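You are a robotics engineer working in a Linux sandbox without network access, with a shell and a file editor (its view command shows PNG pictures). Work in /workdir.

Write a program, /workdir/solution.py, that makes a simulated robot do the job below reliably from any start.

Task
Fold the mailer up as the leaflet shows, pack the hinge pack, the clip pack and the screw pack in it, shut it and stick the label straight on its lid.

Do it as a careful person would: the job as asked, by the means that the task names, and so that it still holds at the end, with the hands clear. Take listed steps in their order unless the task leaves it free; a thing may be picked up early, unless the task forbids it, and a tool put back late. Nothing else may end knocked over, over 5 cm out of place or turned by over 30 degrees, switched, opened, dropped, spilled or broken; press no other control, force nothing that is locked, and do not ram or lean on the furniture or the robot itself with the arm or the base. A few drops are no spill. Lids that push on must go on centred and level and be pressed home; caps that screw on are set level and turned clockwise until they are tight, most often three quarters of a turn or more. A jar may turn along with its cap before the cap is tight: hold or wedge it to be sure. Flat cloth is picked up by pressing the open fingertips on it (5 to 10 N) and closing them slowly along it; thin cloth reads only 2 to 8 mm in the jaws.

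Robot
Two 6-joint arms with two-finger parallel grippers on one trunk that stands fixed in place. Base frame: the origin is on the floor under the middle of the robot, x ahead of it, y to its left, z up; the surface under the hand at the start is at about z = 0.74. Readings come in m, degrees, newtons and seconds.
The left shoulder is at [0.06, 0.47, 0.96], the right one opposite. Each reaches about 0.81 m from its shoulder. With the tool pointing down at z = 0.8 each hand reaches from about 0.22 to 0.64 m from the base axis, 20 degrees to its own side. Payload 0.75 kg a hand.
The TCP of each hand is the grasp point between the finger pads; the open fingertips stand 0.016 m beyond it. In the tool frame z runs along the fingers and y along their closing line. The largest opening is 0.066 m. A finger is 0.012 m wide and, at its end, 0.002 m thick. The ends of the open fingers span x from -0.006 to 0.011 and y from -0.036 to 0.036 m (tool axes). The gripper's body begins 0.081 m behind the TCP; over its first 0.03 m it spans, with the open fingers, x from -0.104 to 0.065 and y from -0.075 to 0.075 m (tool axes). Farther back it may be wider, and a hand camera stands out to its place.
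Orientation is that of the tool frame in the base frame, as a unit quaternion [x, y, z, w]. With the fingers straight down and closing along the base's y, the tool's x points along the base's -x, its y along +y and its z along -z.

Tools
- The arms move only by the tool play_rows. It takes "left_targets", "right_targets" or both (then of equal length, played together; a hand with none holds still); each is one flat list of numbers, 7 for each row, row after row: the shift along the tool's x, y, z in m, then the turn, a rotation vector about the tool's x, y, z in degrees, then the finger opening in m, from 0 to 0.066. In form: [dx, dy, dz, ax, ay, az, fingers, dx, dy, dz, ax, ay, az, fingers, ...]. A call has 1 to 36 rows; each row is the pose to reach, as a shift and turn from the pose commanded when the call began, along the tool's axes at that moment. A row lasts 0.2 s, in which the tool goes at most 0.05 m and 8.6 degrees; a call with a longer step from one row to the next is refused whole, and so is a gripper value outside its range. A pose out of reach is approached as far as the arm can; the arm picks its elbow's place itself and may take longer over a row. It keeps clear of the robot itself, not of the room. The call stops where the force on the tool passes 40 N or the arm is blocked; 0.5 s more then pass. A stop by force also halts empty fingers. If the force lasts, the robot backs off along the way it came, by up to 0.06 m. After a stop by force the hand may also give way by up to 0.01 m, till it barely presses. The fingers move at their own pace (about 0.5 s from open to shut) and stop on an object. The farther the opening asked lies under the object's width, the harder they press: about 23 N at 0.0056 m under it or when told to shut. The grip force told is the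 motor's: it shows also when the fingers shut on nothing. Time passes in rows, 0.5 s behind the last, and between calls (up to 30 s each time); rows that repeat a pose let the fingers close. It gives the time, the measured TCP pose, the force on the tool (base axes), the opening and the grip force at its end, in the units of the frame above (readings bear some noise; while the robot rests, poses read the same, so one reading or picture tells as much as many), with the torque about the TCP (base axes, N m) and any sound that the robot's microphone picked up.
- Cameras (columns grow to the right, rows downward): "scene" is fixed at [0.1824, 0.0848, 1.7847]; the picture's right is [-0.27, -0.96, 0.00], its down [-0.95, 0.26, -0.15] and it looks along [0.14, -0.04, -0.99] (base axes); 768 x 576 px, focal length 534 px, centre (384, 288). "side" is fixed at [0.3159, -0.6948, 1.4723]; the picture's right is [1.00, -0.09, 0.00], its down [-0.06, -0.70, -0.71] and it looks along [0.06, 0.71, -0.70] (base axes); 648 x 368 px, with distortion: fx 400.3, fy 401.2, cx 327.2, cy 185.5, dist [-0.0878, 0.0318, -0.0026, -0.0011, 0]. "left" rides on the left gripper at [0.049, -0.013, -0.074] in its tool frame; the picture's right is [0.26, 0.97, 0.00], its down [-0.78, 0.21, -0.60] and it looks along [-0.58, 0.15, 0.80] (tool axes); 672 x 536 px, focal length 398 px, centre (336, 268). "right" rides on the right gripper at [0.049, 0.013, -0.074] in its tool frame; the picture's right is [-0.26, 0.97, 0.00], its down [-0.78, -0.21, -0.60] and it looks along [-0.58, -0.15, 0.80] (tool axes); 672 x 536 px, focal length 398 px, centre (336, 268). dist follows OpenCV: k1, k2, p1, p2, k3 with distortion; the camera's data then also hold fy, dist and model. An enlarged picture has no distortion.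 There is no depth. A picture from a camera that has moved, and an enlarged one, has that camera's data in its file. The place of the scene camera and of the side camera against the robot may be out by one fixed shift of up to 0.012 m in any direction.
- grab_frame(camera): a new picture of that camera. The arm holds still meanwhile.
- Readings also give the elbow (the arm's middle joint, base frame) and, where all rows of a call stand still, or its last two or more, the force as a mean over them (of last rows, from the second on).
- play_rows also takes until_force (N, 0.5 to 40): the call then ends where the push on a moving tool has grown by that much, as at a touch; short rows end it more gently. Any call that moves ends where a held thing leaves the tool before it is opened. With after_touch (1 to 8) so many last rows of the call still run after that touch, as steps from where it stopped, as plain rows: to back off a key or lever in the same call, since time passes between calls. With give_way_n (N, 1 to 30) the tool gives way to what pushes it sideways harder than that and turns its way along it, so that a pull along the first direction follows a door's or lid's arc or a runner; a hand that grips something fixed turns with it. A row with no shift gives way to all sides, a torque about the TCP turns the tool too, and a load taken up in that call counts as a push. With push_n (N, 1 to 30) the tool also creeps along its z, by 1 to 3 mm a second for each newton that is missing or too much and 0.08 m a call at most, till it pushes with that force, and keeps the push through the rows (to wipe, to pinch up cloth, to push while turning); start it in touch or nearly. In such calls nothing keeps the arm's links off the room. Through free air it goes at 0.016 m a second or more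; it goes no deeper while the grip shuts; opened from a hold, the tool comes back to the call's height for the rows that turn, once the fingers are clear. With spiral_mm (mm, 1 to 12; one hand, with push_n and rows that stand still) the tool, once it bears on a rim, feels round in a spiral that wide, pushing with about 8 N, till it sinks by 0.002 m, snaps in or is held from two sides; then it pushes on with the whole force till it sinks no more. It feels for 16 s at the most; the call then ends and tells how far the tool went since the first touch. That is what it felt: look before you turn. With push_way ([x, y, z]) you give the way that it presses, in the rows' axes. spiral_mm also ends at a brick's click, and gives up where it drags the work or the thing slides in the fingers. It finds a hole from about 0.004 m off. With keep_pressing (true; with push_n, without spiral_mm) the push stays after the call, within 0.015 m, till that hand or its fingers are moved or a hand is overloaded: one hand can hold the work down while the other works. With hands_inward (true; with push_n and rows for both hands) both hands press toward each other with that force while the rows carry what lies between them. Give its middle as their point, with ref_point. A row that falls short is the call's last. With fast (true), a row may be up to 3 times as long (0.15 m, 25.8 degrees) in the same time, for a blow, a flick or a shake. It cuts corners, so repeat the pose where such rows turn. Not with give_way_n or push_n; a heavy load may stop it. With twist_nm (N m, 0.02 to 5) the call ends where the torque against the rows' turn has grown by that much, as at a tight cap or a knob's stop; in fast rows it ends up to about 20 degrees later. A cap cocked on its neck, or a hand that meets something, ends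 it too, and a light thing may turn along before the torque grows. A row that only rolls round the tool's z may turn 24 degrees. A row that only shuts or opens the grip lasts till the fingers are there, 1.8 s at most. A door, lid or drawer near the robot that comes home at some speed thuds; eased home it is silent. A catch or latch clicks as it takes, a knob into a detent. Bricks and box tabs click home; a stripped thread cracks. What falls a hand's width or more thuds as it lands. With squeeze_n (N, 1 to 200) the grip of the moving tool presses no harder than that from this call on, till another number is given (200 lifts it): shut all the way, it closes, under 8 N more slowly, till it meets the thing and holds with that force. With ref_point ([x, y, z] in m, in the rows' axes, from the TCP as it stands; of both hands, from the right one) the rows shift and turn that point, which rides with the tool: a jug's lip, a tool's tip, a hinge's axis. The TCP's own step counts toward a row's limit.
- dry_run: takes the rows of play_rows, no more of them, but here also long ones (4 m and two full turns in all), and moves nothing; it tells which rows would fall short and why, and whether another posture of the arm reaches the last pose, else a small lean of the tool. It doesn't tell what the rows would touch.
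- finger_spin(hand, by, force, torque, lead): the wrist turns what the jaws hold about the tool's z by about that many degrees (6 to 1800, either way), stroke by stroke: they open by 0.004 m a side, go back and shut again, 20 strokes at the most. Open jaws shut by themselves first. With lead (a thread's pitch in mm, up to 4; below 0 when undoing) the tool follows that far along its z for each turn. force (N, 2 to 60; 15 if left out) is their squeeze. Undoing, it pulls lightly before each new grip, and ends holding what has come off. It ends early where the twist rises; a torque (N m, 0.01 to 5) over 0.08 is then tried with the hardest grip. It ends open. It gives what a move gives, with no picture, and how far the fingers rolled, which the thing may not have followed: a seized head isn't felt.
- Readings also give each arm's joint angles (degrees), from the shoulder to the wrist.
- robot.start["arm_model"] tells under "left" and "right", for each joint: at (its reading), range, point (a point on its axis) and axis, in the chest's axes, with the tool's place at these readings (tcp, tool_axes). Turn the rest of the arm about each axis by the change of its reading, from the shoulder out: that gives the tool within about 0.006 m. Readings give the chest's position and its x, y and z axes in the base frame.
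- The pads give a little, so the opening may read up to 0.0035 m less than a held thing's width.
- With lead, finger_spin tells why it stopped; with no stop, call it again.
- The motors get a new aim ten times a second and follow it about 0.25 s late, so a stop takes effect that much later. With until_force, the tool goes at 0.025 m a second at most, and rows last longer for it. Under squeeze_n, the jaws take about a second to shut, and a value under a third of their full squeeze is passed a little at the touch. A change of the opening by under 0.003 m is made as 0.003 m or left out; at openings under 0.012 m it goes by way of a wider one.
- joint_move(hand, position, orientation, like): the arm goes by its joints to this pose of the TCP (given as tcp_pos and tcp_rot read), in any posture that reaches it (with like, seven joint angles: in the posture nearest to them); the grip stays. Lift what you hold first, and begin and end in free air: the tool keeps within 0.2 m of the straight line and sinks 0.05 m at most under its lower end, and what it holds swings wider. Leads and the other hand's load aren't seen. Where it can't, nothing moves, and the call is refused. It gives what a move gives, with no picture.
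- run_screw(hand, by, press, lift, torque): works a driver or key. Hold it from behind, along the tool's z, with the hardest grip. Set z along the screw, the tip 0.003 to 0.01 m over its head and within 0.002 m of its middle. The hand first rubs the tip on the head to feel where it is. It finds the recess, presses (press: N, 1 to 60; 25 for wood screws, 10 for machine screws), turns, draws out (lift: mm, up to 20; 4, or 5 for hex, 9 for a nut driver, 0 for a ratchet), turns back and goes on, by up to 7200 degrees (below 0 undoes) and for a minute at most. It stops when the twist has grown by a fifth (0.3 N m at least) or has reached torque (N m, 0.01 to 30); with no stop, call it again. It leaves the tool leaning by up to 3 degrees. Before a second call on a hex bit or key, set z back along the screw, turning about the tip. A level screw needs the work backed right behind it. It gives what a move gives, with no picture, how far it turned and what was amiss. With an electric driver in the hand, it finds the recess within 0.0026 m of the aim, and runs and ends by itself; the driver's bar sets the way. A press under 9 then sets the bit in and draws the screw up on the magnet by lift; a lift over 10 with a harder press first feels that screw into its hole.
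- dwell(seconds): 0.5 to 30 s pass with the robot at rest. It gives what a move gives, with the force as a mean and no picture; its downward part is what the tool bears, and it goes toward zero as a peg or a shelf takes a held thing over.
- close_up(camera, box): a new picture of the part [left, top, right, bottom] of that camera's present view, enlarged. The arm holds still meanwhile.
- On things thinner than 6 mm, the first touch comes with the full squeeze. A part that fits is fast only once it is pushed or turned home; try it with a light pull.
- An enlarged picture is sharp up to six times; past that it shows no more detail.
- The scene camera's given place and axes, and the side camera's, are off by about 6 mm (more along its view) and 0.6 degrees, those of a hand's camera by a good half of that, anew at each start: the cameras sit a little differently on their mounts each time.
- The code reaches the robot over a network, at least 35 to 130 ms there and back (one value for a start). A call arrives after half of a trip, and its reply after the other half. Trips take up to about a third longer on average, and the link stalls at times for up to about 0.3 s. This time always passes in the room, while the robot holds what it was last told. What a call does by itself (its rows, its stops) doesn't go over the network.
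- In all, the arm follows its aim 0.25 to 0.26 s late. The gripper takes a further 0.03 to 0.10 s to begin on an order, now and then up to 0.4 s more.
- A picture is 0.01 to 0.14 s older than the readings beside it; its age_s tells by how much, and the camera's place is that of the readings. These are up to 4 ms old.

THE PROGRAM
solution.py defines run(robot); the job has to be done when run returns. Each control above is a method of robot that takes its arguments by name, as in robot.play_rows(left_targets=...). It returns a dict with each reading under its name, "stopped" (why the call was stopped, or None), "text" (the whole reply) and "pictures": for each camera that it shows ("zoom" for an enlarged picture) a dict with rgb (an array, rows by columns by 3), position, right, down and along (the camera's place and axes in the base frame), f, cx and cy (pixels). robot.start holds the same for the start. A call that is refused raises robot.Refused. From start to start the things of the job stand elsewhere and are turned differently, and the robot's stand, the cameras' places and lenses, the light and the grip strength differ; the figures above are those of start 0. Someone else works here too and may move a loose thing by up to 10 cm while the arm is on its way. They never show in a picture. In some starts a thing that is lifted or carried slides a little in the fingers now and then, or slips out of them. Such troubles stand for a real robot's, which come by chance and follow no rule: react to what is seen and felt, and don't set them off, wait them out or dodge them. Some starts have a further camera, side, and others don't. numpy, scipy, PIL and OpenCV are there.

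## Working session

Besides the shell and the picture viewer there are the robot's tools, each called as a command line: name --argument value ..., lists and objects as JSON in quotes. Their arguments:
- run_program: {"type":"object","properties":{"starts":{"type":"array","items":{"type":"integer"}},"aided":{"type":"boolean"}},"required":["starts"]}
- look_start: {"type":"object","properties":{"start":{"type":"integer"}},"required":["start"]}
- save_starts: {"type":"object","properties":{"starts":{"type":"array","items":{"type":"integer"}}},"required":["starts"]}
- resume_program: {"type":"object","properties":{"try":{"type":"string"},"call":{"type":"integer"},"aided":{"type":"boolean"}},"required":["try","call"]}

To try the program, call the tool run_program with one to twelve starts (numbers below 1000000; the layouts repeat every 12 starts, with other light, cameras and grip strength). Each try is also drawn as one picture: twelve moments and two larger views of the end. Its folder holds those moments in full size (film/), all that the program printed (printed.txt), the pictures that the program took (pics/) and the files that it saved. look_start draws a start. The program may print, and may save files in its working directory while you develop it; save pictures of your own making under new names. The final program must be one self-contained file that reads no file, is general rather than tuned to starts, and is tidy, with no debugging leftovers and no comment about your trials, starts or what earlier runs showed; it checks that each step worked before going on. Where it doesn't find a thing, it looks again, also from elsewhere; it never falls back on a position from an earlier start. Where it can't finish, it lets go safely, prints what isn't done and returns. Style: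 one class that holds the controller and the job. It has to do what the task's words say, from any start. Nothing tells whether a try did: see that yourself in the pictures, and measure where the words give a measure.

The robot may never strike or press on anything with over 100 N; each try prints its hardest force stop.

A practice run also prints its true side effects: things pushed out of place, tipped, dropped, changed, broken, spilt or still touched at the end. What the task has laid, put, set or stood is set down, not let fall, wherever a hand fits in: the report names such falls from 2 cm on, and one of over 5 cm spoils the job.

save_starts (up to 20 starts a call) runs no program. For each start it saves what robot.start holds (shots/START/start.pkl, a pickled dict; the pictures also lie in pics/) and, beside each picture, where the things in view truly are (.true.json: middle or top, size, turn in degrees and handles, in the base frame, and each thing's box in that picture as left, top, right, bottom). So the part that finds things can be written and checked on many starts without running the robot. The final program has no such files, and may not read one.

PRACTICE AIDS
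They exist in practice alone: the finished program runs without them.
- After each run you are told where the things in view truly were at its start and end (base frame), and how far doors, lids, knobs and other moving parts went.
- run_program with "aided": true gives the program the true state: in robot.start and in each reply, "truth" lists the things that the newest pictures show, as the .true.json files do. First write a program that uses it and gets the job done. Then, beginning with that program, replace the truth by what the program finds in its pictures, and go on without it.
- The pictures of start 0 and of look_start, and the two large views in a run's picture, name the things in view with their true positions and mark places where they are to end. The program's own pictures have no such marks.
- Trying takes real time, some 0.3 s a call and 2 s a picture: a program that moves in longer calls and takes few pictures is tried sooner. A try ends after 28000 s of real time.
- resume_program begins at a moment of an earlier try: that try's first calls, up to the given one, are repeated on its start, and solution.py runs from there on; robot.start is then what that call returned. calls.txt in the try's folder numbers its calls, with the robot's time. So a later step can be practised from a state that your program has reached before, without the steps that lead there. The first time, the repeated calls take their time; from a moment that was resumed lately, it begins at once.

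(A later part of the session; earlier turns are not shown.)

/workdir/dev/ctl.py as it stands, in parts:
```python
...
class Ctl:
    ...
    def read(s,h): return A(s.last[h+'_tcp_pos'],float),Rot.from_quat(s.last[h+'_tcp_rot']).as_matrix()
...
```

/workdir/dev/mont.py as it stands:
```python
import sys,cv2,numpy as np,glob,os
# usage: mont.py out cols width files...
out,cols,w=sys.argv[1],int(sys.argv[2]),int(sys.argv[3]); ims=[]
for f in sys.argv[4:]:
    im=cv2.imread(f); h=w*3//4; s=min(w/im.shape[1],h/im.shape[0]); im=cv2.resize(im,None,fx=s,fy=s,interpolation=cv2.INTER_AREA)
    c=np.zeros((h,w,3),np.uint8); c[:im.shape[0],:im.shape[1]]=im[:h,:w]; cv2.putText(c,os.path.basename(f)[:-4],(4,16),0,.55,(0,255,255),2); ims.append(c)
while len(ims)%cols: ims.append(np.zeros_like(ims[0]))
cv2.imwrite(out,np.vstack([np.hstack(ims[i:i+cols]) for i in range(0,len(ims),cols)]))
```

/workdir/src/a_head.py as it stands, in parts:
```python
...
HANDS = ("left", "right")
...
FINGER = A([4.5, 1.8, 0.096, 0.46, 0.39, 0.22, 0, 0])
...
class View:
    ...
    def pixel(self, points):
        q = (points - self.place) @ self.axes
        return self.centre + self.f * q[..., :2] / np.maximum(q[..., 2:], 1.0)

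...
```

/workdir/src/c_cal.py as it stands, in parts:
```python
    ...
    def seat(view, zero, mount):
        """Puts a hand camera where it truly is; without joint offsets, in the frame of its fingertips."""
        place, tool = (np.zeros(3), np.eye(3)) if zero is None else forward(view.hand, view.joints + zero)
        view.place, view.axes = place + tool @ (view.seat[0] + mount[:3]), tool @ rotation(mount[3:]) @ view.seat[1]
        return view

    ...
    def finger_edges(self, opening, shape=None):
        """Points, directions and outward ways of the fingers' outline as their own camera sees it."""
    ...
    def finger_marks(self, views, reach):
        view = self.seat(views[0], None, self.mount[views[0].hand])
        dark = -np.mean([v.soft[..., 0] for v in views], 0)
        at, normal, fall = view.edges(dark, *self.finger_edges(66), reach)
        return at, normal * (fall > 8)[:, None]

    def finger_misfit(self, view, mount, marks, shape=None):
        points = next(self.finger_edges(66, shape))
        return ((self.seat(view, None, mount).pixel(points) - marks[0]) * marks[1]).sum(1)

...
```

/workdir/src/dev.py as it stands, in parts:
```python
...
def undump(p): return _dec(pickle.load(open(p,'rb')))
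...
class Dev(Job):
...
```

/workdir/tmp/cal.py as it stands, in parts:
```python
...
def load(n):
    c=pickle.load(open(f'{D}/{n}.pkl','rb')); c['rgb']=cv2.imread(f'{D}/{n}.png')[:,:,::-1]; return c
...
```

run_program --starts '[2,5,7,0]' --aided true

```text
start 2: the program ran to its end; ended at 44 s after 35 calls; force stops 0; side effects: none; picture: runs/012_start2/film.png
truly, at the start (base frame, m): mailer middle [0.362, 0.025, 0.741], turned -60.0 degrees; hinge pack middle [0.578, 0.421, 0.748], turned 56.0 degrees; mailer inside top [0.366, 0.027, 0.743], turned -60.0 degrees; clip pack middle [0.495, 0.289, 0.748], turned 142.0 degrees; screw pack middle [0.389, 0.27, 0.748], turned 108.0 degrees; label middle [0.368, -0.345, 0.815], turned -82.0 degrees; mailer left back ear middle [0.373, 0.168, 0.741], turned to 0.0 degrees (shut 90.0, open 0.0); mailer left lid wing middle [0.45, 0.199, 0.741], turned to 0.0 degrees (shut 90.0, open 0.0); mailer left inner wall middle [0.269, 0.187, 0.741], turned to 0.0 degrees (shut 90.0, open 0.0); mailer left wall top middle [0.284, 0.161, 0.741], turned to 0.0 degrees (shut 90.0, open 0.0); mailer left outer wall middle [0.299, 0.134, 0.741], turned to -0.0 degrees (shut 90.0, open 0.0); mailer front wall middle [0.292, -0.016, 0.741], turned to 0.0 degrees (shut 90.0, open 0.0); mailer right front ear middle [0.352, -0.118, 0.741], turned to -0.0 degrees (shut 90.0, open 0.0); mailer right outer wall middle [0.425, -0.084, 0.741], turned to -0.0 degrees (shut 90.0, open 0.0); mailer lid middle [0.502, 0.105, 0.741], turned to -0.0 degrees (shut 90.0, open 0.0); mailer back wall middle [0.433, 0.066, 0.741], turned to -0.0 degrees (shut 90.0, open 0.0)
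truly, at the end (base frame, m): mailer middle [0.362, 0.025, 0.741], turned -60.0 degrees; hinge pack middle [0.578, 0.421, 0.748], turned 56.0 degrees; mailer inside top [0.366, 0.027, 0.743], turned -60.0 degrees; clip pack middle [0.495, 0.289, 0.748], turned 142.0 degrees; screw pack middle [0.389, 0.27, 0.748], turned 108.0 degrees; label middle [0.368, -0.345, 0.815], turned -82.0 degrees; label feeder middle [0.408, -0.34, 0.777], turned -82.0 degrees; mailer left inner wall middle [0.269, 0.187, 0.741], turned to 0.0 degrees (shut 90.0, open 0.0); mailer left wall top middle [0.284, 0.161, 0.741], turned to 0.0 degrees (shut 90.0, open 0.0); mailer left back ear middle [0.373, 0.168, 0.741], turned to 0.0 degrees (shut 90.0, open 0.0); mailer left lid wing middle [0.45, 0.199, 0.741], turned to 0.0 degrees (shut 90.0, open 0.0); mailer left outer wall middle [0.299, 0.134, 0.741], turned to -0.0 degrees (shut 90.0, open 0.0); mailer left front ear middle [0.234, 0.088, 0.741], turned to -0.0 degrees (shut 90.0, open 0.0); mailer lid middle [0.502, 0.105, 0.741], turned to -0.0 degrees (shut 90.0, open 0.0); mailer back wall middle [0.433, 0.066, 0.741], turned to -0.0 degrees (shut 90.0, open 0.0); mailer right inner wall middle [0.456, -0.137, 0.741], turned to 0.0 degrees (shut 90.0, open 0.0)
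truly, parts that move: mailer left back ear turns from 90 (shut) to 0 (open) degrees: 0 at the start, 0 to 0 on the way, 0 at the end; mailer left lid wing turns from 90 (shut) to 0 (open) degrees: 0 at the start, 0 to 0 on the way, 0 at the end; mailer left inner wall turns from 90 (shut) to 0 (open) degrees: 0 at the start, 0 to 0 on the way, 0 at the end; mailer left wall top turns from 90 (shut) to 0 (open) degrees: 0 at the start, 0 to 0 on the way, 0 at the end; mailer left outer wall turns from 90 (shut) to 0 (open) degrees: -0 at the start, -0 to -0 on the way, -0 at the end; mailer front wall turns from 90 (shut) to 0 (open) degrees: 0 at the start, 0 to 0 on the way, 0 at the end; mailer right front ear turns from 90 (shut) to 0 (open) degrees: -0 at the start, -0 to -0 on the way, -0 at the end; mailer right outer wall turns from 90 (shut) to 0 (open) degrees: -0 at the start, -0 to -0 on the way, -0 at the end

start 5: the program ran to its end; ended at 42 s after 35 calls; force stops 0; side effects: none; picture: runs/012_start5/film.png
truly, at the start (base frame, m): mailer middle [0.425, -0.042, 0.741], turned 75.0 degrees; hinge pack middle [0.348, 0.477, 0.748], turned 92.0 degrees; mailer inside top [0.421, -0.041, 0.743], turned 75.0 degrees; clip pack middle [0.49, 0.266, 0.748], turned -87.0 degrees; screw pack middle [0.505, 0.356, 0.748], turned -62.0 degrees; label middle [0.528, -0.341, 0.815], turned -76.0 degrees; mailer left back ear middle [0.317, -0.136, 0.741], turned to 0.0 degrees (shut 90.0, open 0.0); mailer back wall middle [0.346, -0.021, 0.741], turned to -0.0 degrees (shut 90.0, open 0.0); mailer left outer wall middle [0.393, -0.164, 0.741], turned to -0.0 degrees (shut 90.0, open 0.0); mailer left lid wing middle [0.241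, -0.104, 0.741], turned to 0.0 degrees (shut 90.0, open 0.0); mailer left wall top middle [0.385, -0.194, 0.741], turned to 0.0 degrees (shut 90.0, open 0.0); mailer lid middle [0.269, 0.0, 0.741], turned to -0.0 degrees (shut 90.0, open 0.0); mailer left inner wall middle [0.377, -0.223, 0.741], turned to 0.0 degrees (shut 90.0, open 0.0); mailer right inner wall middle [0.474, 0.139, 0.741], turned to 0.0 degrees (shut 90.0, open 0.0); mailer left front ear middle [0.472, -0.177, 0.741], turned to -0.0 degrees (shut 90.0, open 0.0); mailer front wall middle [0.504, -0.063, 0.741], turned to 0.0 degrees (shut 90.0, open 0.0)
truly, at the end (base frame, m): mailer middle [0.425, -0.003, 0.741], turned 75.0 degrees; hinge pack middle [0.348, 0.477, 0.748], turned 92.0 degrees; mailer inside top [0.421, -0.002, 0.743], turned 75.0 degrees; clip pack middle [0.49, 0.266, 0.748], turned -87.0 degrees; screw pack middle [0.505, 0.356, 0.748], turned -62.0 degrees; label middle [0.528, -0.341, 0.815], turned -76.0 degrees; mailer left inner wall middle [0.377, -0.184, 0.742], turned to 0.0 degrees (shut 90.0, open 0.0); mailer right lid wing middle [0.295, 0.142, 0.742], turned to 0.0 degrees (shut 90.0, open 0.0); mailer left wall top middle [0.384, -0.155, 0.742], turned to 0.0 degrees (shut 90.0, open 0.0); mailer right back ear middle [0.378, 0.132, 0.742], turned to 0.4 degrees (shut 90.0, open 0.0); mailer right inner wall middle [0.473, 0.178, 0.742], turned to 0.0 degrees (shut 90.0, open 0.0); mailer left outer wall middle [0.392, -0.125, 0.742], turned to 0.0 degrees (shut 90.0, open 0.0); label feeder middle [0.567, -0.331, 0.777], turned -76.0 degrees; mailer left back ear middle [0.317, -0.097, 0.742], turned to 0.1 degrees (shut 90.0, open 0.0); mailer right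 wall top middle [0.465, 0.149, 0.742], turned to 0.0 degrees (shut 90.0, open 0.0); mailer left lid wing middle [0.24, -0.065, 0.742], turned to 0.4 degrees (shut 90.0, open 0.0)
truly, parts that move: mailer left back ear turns from 90 (shut) to 0 (open) degrees: 0 at the start, 0 to 0.1 on the way, 0.1 at the end; mailer back wall turns from 90 (shut) to 0 (open) degrees: -0 at the start, -0 to 0.1 on the way, 0.1 at the end; mailer left outer wall turns from 90 (shut) to 0 (open) degrees: -0 at the start, -0 to 0.1 on the way, 0 at the end; mailer left lid wing turns from 90 (shut) to 0 (open) degrees: 0 at the start, 0 to 0.4 on the way, 0.4 at the end; mailer left wall top turns from 90 (shut) to 0 (open) degrees: 0 at the start, 0 to 0 on the way, 0 at the end; mailer lid turns from 90 (shut) to 0 (open) degrees: -0 at the start, -0 to -0 on the way, 0 at the end; mailer left inner wall turns from 90 (shut) to 0 (open) degrees: 0 at the start, 0 to 0 on the way, 0 at the end; mailer right inner wall turns from 90 (shut) to 0 (open) degrees: 0 at the start, 0 to 0 on the way, 0 at the end

start 7: the program ran to its end; ended at 41 s after 35 calls; force stops 0; side effects: none; picture: runs/012_start7/film.png
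truly, at the start (base frame, m): mailer middle [0.354, -0.072, 0.741], turned -92.0 degrees; hinge pack middle [0.525, 0.358, 0.748], turned 7.0 degrees; mailer inside top [0.358, -0.073, 0.743], turned -92.0 degrees; clip pack middle [0.441, 0.27, 0.748], turned 37.0 degrees; screw pack middle [0.287, 0.274, 0.748], turned -92.0 degrees; label middle [0.457, -0.408, 0.815], turned -115.0 degrees; mailer right outer wall middle [0.349, -0.198, 0.741], turned to -0.0 degrees (shut 90.0, open 0.0); mailer right front ear middle [0.27, -0.188, 0.741], turned to -0.0 degrees (shut 90.0, open 0.0); mailer front wall middle [0.273, -0.07, 0.741], turned to 0.0 degrees (shut 90.0, open 0.0); mailer right wall top middle [0.348, -0.229, 0.741], turned to 0.0 degrees (shut 90.0, open 0.0); mailer right back ear middle [0.43, -0.194, 0.741], turned to 0.0 degrees (shut 90.0, open 0.0); mailer back wall middle [0.436, -0.075, 0.741], turned to -0.0 degrees (shut 90.0, open 0.0); mailer right inner wall middle [0.347, -0.26, 0.741], turned to 0.0 degrees (shut 90.0, open 0.0); mailer left front ear middle [0.278, 0.049, 0.741], turned to -0.0 degrees (shut 90.0, open 0.0); mailer left inner wall middle [0.361, 0.115, 0.741], turned to 0.0 degrees (shut 90.0, open 0.0); mailer left wall top middle [0.36, 0.084, 0.741], turned to 0.0 degrees (shut 90.0, open 0.0)
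truly, at the end (base frame, m): mailer middle [0.354, -0.072, 0.741], turned -92.0 degrees; hinge pack middle [0.525, 0.358, 0.748], turned 7.0 degrees; mailer inside top [0.358, -0.073, 0.743], turned -92.0 degrees; clip pack middle [0.441, 0.27, 0.748], turned 37.0 degrees; screw pack middle [0.287, 0.274, 0.748], turned -92.0 degrees; label middle [0.457, -0.408, 0.815], turned -115.0 degrees; label feeder middle [0.494, -0.426, 0.777], turned -115.0 degrees; mailer right inner wall middle [0.347, -0.26, 0.741], turned to 0.0 degrees (shut 90.0, open 0.0); mailer right wall top middle [0.348, -0.229, 0.741], turned to 0.0 degrees (shut 90.0, open 0.0); mailer right outer wall middle [0.349, -0.198, 0.741], turned to -0.0 degrees (shut 90.0, open 0.0); mailer right front ear middle [0.27, -0.188, 0.741], turned to -0.0 degrees (shut 90.0, open 0.0); mailer left inner wall middle [0.361, 0.115, 0.741], turned to 0.0 degrees (shut 90.0, open 0.0); mailer right back ear middle [0.43, -0.194, 0.741], turned to 0.0 degrees (shut 90.0, open 0.0); mailer left wall top middle [0.36, 0.084, 0.741], turned to 0.0 degrees (shut 90.0, open 0.0); mailer right lid wing middle [0.512, -0.185, 0.741], turned to 0.0 degrees (shut 90.0, open 0.0); mailer left front ear middle [0.278, 0.049, 0.741], turned to -0.0 degrees (shut 90.0, open 0.0)
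truly, parts that move: mailer right outer wall turns from 90 (shut) to 0 (open) degrees: -0 at the start, -0 to -0 on the way, -0 at the end; mailer right front ear turns from 90 (shut) to 0 (open) degrees: -0 at the start, -0 to -0 on the way, -0 at the end; mailer front wall turns from 90 (shut) to 0 (open) degrees: 0 at the start, 0 to 0 on the way, 0 at the end; mailer right wall top turns from 90 (shut) to 0 (open) degrees: 0 at the start, 0 to 0 on the way, 0 at the end; mailer right back ear turns from 90 (shut) to 0 (open) degrees: 0 at the start, 0 to 0 on the way, 0 at the end; mailer back wall turns from 90 (shut) to 0 (open) degrees: -0 at the start, -0 to -0 on the way, -0 at the end; mailer right inner wall turns from 90 (shut) to 0 (open) degrees: 0 at the start, 0 to 0 on the way, 0 at the end; mailer left front ear turns from 90 (shut) to 0 (open) degrees: -0 at the start, -0 to -0 on the way, -0 at the end

start 0: the program ran to its end; ended at 38 s after 35 calls; force stops 0; side effects: none; picture: runs/012_start0/film.png
truly, at the start (base frame, m): mailer middle [0.317, 0.055, 0.741], turned -78.0 degrees; hinge pack middle [0.272, 0.342, 0.748], turned -142.0 degrees; mailer inside top [0.321, 0.055, 0.743], turned -78.0 degrees; clip pack middle [0.572, 0.273, 0.748], turned -105.0 degrees; screw pack middle [0.392, 0.307, 0.748], turned 17.0 degrees; label middle [0.462, -0.352, 0.815], turned -79.0 degrees; mailer right outer wall middle [0.343, -0.069, 0.741], turned to -0.0 degrees (shut 90.0, open 0.0); mailer right wall top middle [0.35, -0.099, 0.741], turned to 0.0 degrees (shut 90.0, open 0.0); mailer left back ear middle [0.371, 0.187, 0.741], turned to 0.0 degrees (shut 90.0, open 0.0); mailer right back ear middle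 [0.42, -0.045, 0.741], turned to 0.0 degrees (shut 90.0, open 0.0); mailer left lid wing middle [0.454, 0.193, 0.741], turned to 0.0 degrees (shut 90.0, open 0.0); mailer right inner wall middle [0.356, -0.128, 0.741], turned to 0.0 degrees (shut 90.0, open 0.0); mailer right front ear middle [0.263, -0.078, 0.741], turned to -0.0 degrees (shut 90.0, open 0.0); mailer left inner wall middle [0.278, 0.238, 0.741], turned to 0.0 degrees (shut 90.0, open 0.0); mailer left wall top middle [0.284, 0.208, 0.741], turned to 0.0 degrees (shut 90.0, open 0.0); mailer left outer wall middle [0.291, 0.178, 0.741], turned to -0.0 degrees (shut 90.0, open 0.0)
truly, at the end (base frame, m): mailer middle [0.317, 0.055, 0.741], turned -78.0 degrees; hinge pack middle [0.272, 0.342, 0.748], turned -142.0 degrees; mailer inside top [0.321, 0.055, 0.743], turned -78.0 degrees; clip pack middle [0.572, 0.273, 0.748], turned -105.0 degrees; screw pack middle [0.392, 0.307, 0.748], turned 17.0 degrees; label middle [0.462, -0.352, 0.815], turned -79.0 degrees; mailer left inner wall middle [0.278, 0.238, 0.741], turned to 0.0 degrees (shut 90.0, open 0.0); mailer left wall top middle [0.284, 0.208, 0.741], turned to 0.0 degrees (shut 90.0, open 0.0); mailer left back ear middle [0.371, 0.187, 0.741], turned to 0.0 degrees (shut 90.0, open 0.0); mailer left outer wall middle [0.291, 0.178, 0.741], turned to -0.0 degrees (shut 90.0, open 0.0); mailer left lid wing middle [0.454, 0.193, 0.741], turned to 0.0 degrees (shut 90.0, open 0.0); mailer left front ear middle [0.214, 0.154, 0.741], turned to -0.0 degrees (shut 90.0, open 0.0); mailer back wall middle [0.397, 0.072, 0.741], turned to -0.0 degrees (shut 90.0, open 0.0); mailer lid middle [0.475, 0.088, 0.741], turned to -0.0 degrees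 (shut 90.0, open 0.0); mailer front wall middle [0.238, 0.038, 0.741], turned to 0.0 degrees (shut 90.0, open 0.0); mailer tuck flap middle [0.55, 0.104, 0.741], turned to -0.0 degrees (shut 90.0, open 0.0)
truly, parts that move: mailer right outer wall turns from 90 (shut) to 0 (open) degrees: -0 at the start, -0 to -0 on the way, -0 at the end; mailer right wall top turns from 90 (shut) to 0 (open) degrees: 0 at the start, 0 to 0 on the way, 0 at the end; mailer left back ear turns from 90 (shut) to 0 (open) degrees: 0 at the start, 0 to 0 on the way, 0 at the end; mailer right back ear turns from 90 (shut) to 0 (open) degrees: 0 at the start, 0 to 0 on the way, 0 at the end; mailer left lid wing turns from 90 (shut) to 0 (open) degrees: 0 at the start, 0 to 0 on the way, 0 at the end; mailer right inner wall turns from 90 (shut) to 0 (open) degrees: 0 at the start, 0 to 0 on the way, 0 at the end; mailer right front ear turns from 90 (shut) to 0 (open) degrees: -0 at the start, -0 to -0 on the way, -0 at the end; mailer left inner wall turns from 90 (shut) to 0 (open) degrees: 0 at the start, 0 to 0 on the way, 0 at the end
```

```bash
cd /workdir; for d in runs/012*; do echo $d; cat $d/log.txt; done; cat runs/012_start5/calls.txt | head -50
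```

```text
runs/012_start0
  ## scene box [-8.  7.  1.] 0 tilt 0  
10 True 1.8781545162200928
  ## cal box [  0. -10.   1.] -1 tilt 0  
{'left': array([ 0.89,  0.28, -0.1 , -4.12, -1.79, -3.88]), 'right': array([ 0.21,  0.12, -0.22,  0.68, -2.84,  0.8 ])} {'left': array([-2.19,  0.59,  2.92, -0.27, -0.5 ,  0.06]), 'right': array([-4.71,  7.3 ,  0.38,  0.43,  0.31, -0.01])} 740.3038311086815 [29.9   9.46 13.54  0.06  0.92  0.46]
[(250, 0.43), (251, 0.26), (144, 0.32), (144, 0.5), (144, 0.79), (227, 0.41), (318, 0.29), (185, 0.37), (277, 0.59), (144, 0.28)]
== checkpoint cal call 35 t=38.4
runs/012_start2
  ## scene box [4. 9. 1.] 0 tilt 0  
10 True 1.7428231239318848
  ## cal box [-1. -4. -1.] 0 tilt 0  
{'left': array([ 1.24,  0.1 , -0.08, -3.4 , -0.76,  2.51]), 'right': array([-1.19, -0.51,  0.22,  2.65,  0.72,  0.83])} {'left': array([-3.2 , -3.57, -2.31, -0.23, -0.09, -0.71]), 'right': array([-1.35, -1.45, -0.14, -0.46,  0.71, -0.58])} 741.5004889689094 [16.49  5.52  7.76 -0.24  0.24  0.33]
[(237, 0.41), (212, 0.31), (243, 0.45), (201, 0.18), (173, 0.35), (238, 0.61), (307, 0.33), (108, 0.46), (366, 1.92), (263, 2.19)]
== checkpoint cal call 35 t=44.1
runs/012_start5
  ## scene box [-6.  6.  1.] 0 tilt 0  
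10 True 1.6572291851043701
  ## cal box [44.  3.  1.] 1 tilt 0  
{'left': array([-0.32, -0.08,  0.15,  2.5 ,  0.69,  4.64]), 'right': array([-0.64, -1.08,  1.7 ,  1.84,  0.82,  3.77])} {'left': array([ 2.8 , -1.06, -1.33,  0.  ,  0.33, -0.23]), 'right': array([-3.46, -2.06,  1.06, -0.17,  0.39, -0.24])} 739.9992656780103 [-9.48 -2.65  0.4   0.02  0.18 -0.9 ]
[(259, 0.31), (271, 0.15), (203, 0.3), (249, 0.27), (114, 0.43), (240, 0.46), (116, 0.48), (121, 0.76), (121, 0.43), (40, 0.51)]
== checkpoint cal call 35 t=41.8
runs/012_start7
  ## scene box [-7.  2.  1.] 0 tilt 0  
10 True 1.827303171157837
  ## cal box [-2.  6.  1.] 1 tilt 0  
{'left': array([-0.46,  0.17, -0.2 ,  2.06,  1.06, -3.26]), 'right': array([-1.42, -0.7 ,  1.1 ,  3.74,  1.13, -0.26])} {'left': array([-4.1 ,  5.59,  4.13, -0.01,  0.09, -0.36]), 'right': array([ 3.32,  0.08, -1.31,  0.6 , -0.67,  0.17])} 740.0921656782494 [ 1.06  1.48  7.8   0.16  0.26 -0.2 ]
[(236, 0.31), (281, 0.32), (239, 0.68), (272, 0.26), (124, 0.32), (251, 0.53), (135, 0.65), (136, 0.37), (136, 0.46), (42, 0.7)]
== checkpoint cal call 35 t=41.3
1 2.0 s play_rows
2 2.2 s grab_frame
3 2.6 s close_up
4 4.9 s play_rows
5 6.0 s dwell
6 6.1 s grab_frame
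7 9.0 s play_rows
8 10.1 s dwell
9 10.2 s grab_frame
10 12.2 s play_rows
11 13.4 s dwell
12 13.5 s grab_frame
13 15.1 s play_rows
14 16.2 s dwell
15 16.4 s grab_frame
16 19.4 s play_rows
17 20.5 s dwell
18 20.6 s grab_frame
19 23.1 s play_rows
20 25.2 s play_rows
21 26.3 s dwell
22 26.4 s grab_frame
23 29.0 s play_rows
24 30.1 s dwell
25 30.2 s grab_frame
26 31.1 s play_rows
27 32.2 s dwell
28 32.3 s grab_frame
29 33.2 s play_rows
30 34.3 s dwell
31 34.4 s grab_frame
32 37.7 s play_rows
33 38.8 s dwell
34 38.9 s grab_frame
35 41.8 s play_rows
```

```bash
cd /workdir; ls shots/4/pics; python3 dev/mont.py tmp/a.png 2 768 shots/4/pics/*scene.png shots/5/pics/*scene.png shots/6/pics/*scene.png shots/10/pics/*scene.png
```

```text
000_left.json
000_left.png
000_left.true.json
000_right.json
000_right.png
000_right.true.json
000_scene.json
000_scene.png
000_scene.true.json
000_side.json
000_side.png
000_side.true.json
```

View /workdir/tmp/a.png

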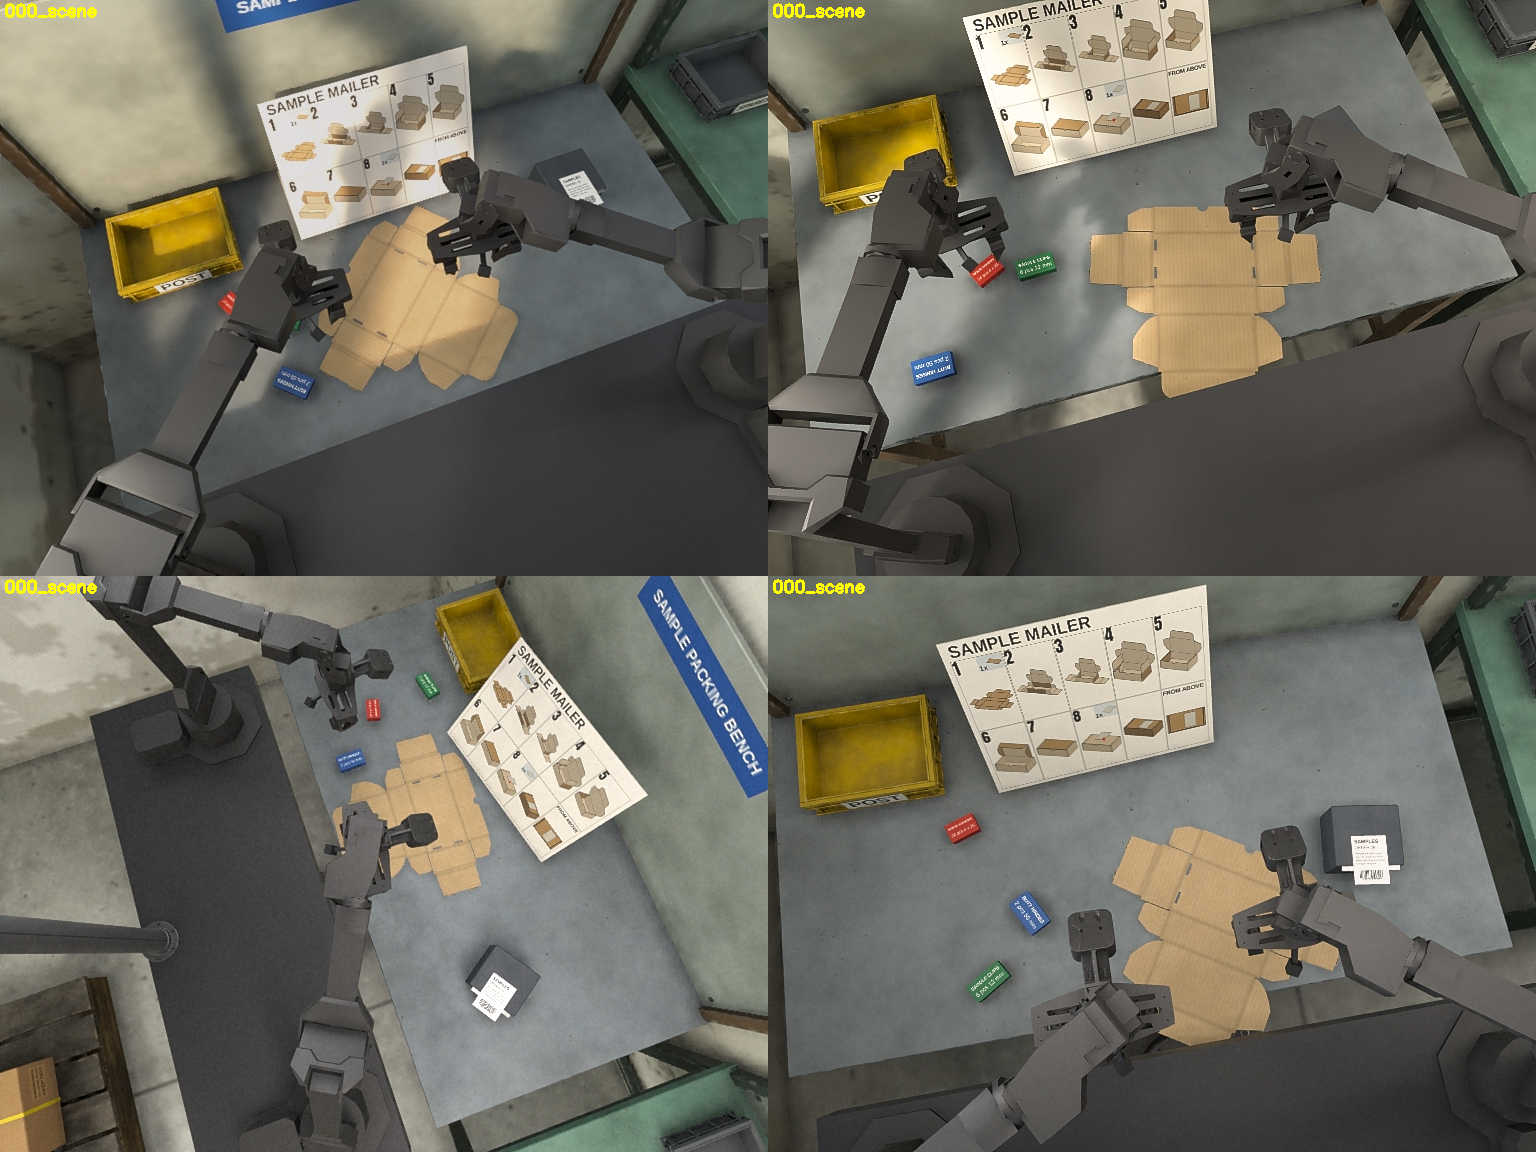

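```bash
cd /workdir; ls shots/*/pics/*side.png; python3 dev/mont.py tmp/a.png 2 760 $(ls shots/*/pics/*side.png | head -6)
```

```text
shots/0/pics/000_side.png
shots/1/pics/000_side.png
shots/10/pics/000_side.png
shots/11/pics/000_side.png
shots/2/pics/000_side.png
shots/3/pics/000_side.png
shots/4/pics/000_side.png
shots/5/pics/000_side.png
shots/6/pics/000_side.png
shots/7/pics/000_side.png
shots/8/pics/000_side.png
shots/9/pics/000_side.png
```

View /workdir/tmp/a.png

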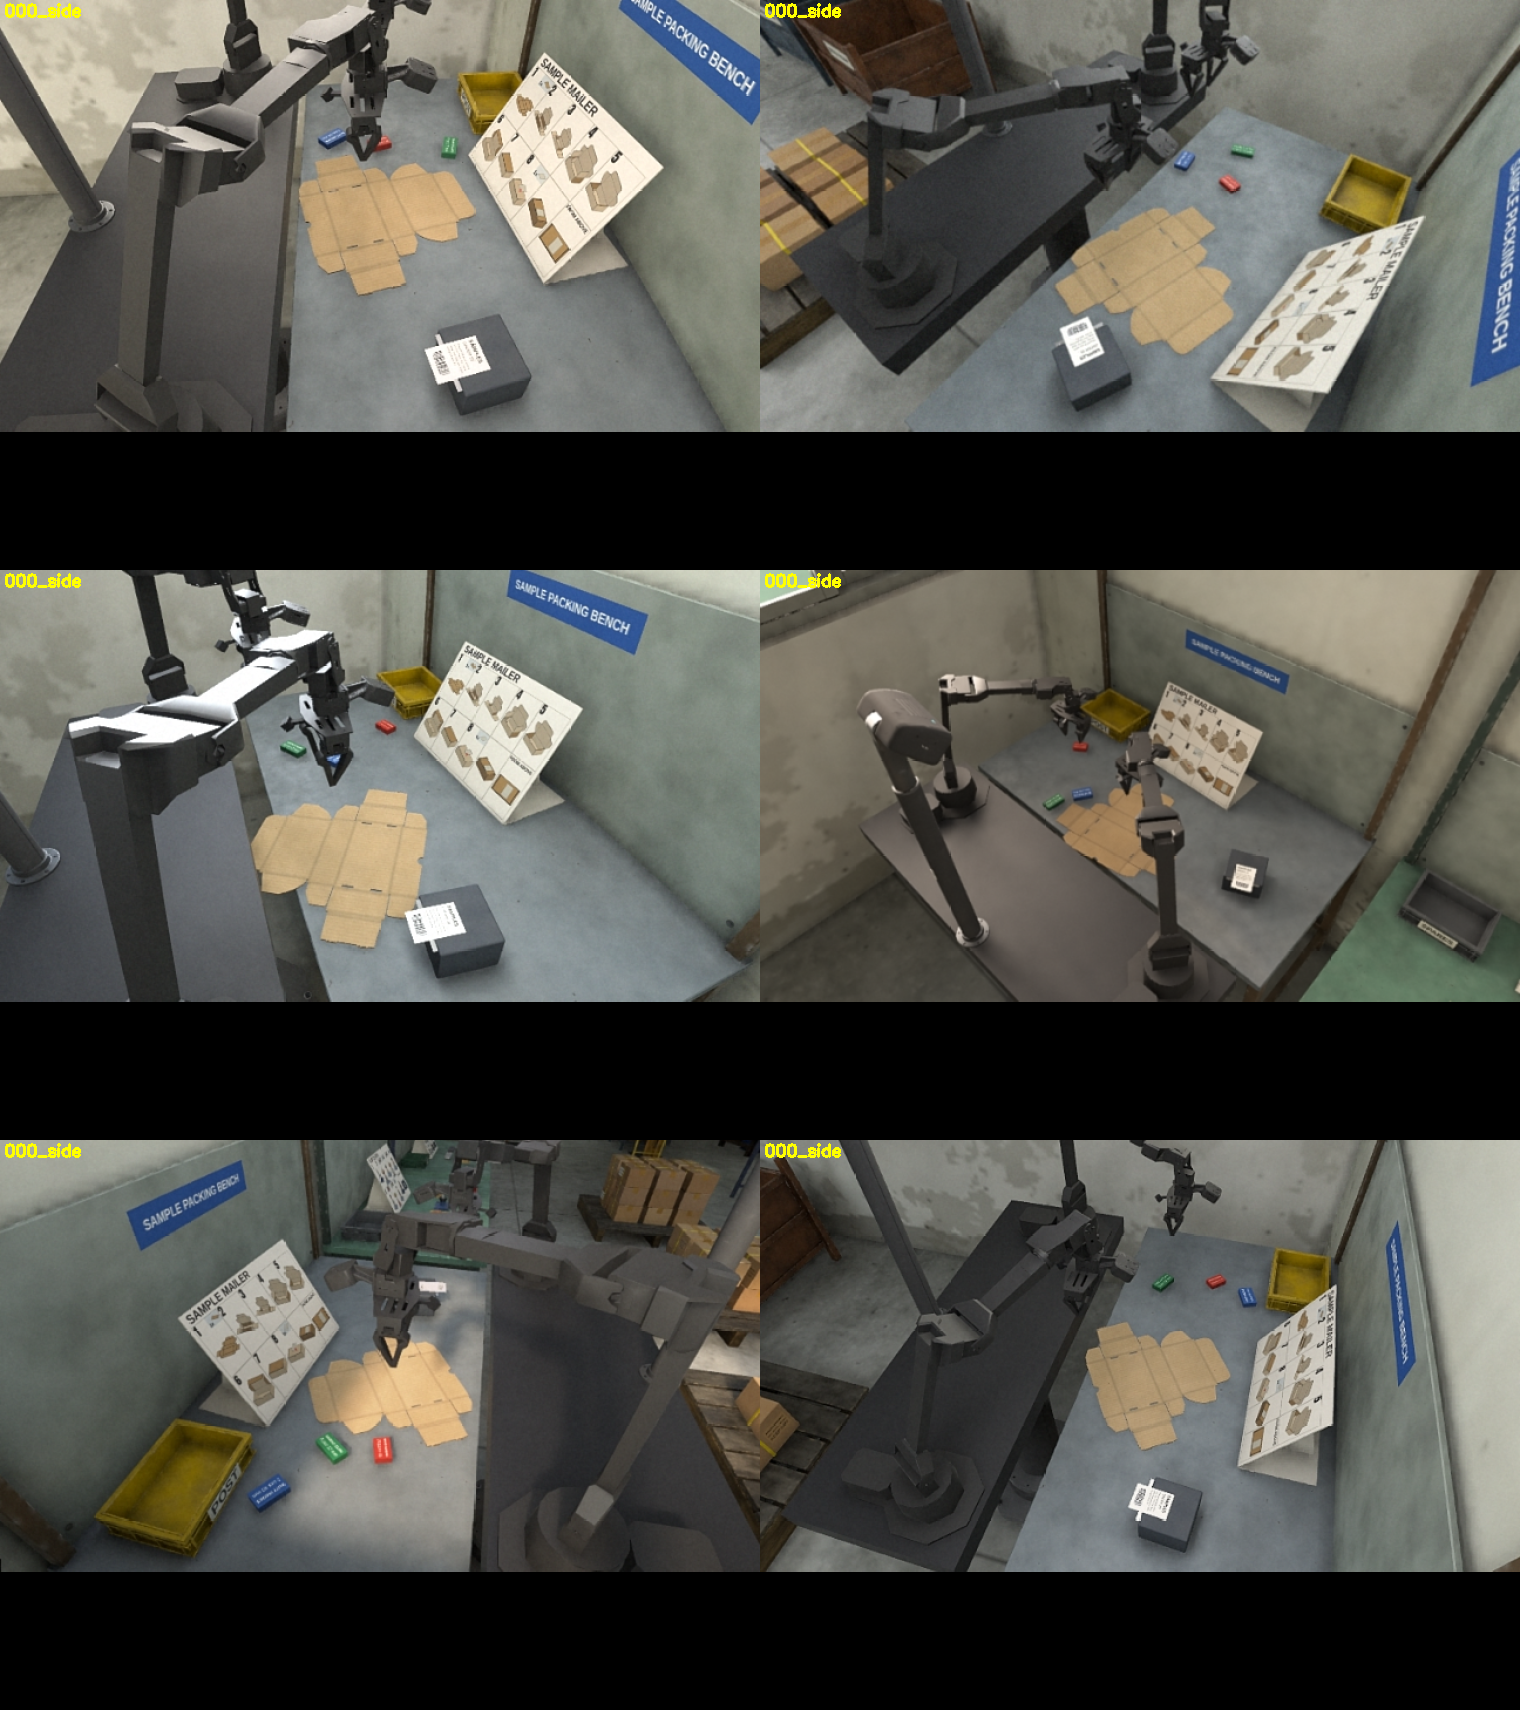

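```bash
cd /workdir; cat > dev/off.py <<'E'
# offline helper: exec the sources
import glob,sys,os,builtins
src=''.join(open(f).read() for f in sorted(glob.glob('/workdir/src/[a-y]_*.py')))+open('/workdir/src/dev.py').read()
exec(compile(src,'solution','exec'),globals())
print=builtins.print
class NoRobot:
    def __init__(s,n): s.start=pickle.load(open(f'/workdir/shots/{n%12}/start.pkl','rb'))
E
cat > dev/fing.py <<'E'
exec(open('/workdir/dev/off.py').read())
data=[]
for d in sorted(glob.glob('runs/012*')):
    j=Dev(None,load=d+'/ck_cal.pkl'); v,views,o,T=undump(d+'/views.pkl')
    for h in HANDS: data.append((j,h,[v for v in views if v.hand==h]))
shape=FINGER.copy()
for it,reach in enumerate((8,5,3,3)):
    FINGER[:]=shape
    marks=[j.finger_marks(vs,reach) for j,h,vs in data]
    x0=np.r_[shape,np.concatenate([j.mount[h] for j,h,vs in data])]
    def f(x):
        return np.concatenate([np.r_[j.finger_misfit(vs[0],x[8+6*i:14+6*i],marks[i],x[:8]),x[8+6*i:14+6*i]/[3.5,3.5,3.5,.4,.4,.4]] for i,(j,h,vs) in enumerate(data)]+[(x[:8]-[4.5,1.8,.096,.46,.39,.22,0,0])/[2,.5,.02,.1,.1,.1,.01,.01]])
    r=least_squares(f,x0,loss='cauchy',f_scale=1); shape=r.x[:8]
    for i,(j,h,vs) in enumerate(data): j.mount[h]=r.x[8+6*i:14+6*i]
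    print(shape.round(3),np.median(abs(r.fun)))
FINGER[:]=shape
print(r.x[8:].reshape(-1,6))
out=[]
for i,(j,h,vs) in enumerate(data[:4]):
    im=np.mean([v.rgb for v in vs],0); im=(255*(im/255)**.6).astype(np.uint8)[:,:,::-1]; v=j.seat(vs[0],None,j.mount[h])
    P=v.pixel(next(j.finger_edges(66))); im=cv2.resize(im,None,fx=2,fy=2)
    for p in P: cv2.circle(im,tuple((2*p).astype(int)),1,(0,0,255),-1)
    out.append(im[250:850])
cv2.imwrite('tmp/a.png',np.vstack(out[:2]))
E
python3 dev/fing.py
```

```text
[ 4.93  1.98  0.09  0.42  0.35  0.2   0.   -0.  ] 0.09825491505749467
[ 4.92  2.02  0.09  0.43  0.35  0.2   0.   -0.  ] 0.09170510917712947
[ 4.92  2.02  0.09  0.42  0.35  0.2   0.   -0.  ] 0.08897832207693755
[ 4.92  2.02  0.09  0.43  0.35  0.2   0.   -0.  ] 0.08681369168149505
[[-2.27  1.01  2.6  -0.05 -0.3   0.16]
 [-4.4   6.53  0.42  0.   -0.02 -0.12]
 [-3.16 -2.94 -2.47  0.13 -0.07 -0.65]
 [-0.55 -0.54  0.61 -0.05  0.04 -0.3 ]
 [ 2.94 -1.   -1.29  0.03  0.19 -0.23]
 [-3.18 -1.94  1.55 -0.01  0.2  -0.35]
 [-4.09  5.85  5.1  -0.21  0.   -0.13]
 [ 2.92 -0.71 -1.82  0.23 -0.27  0.02]]
```

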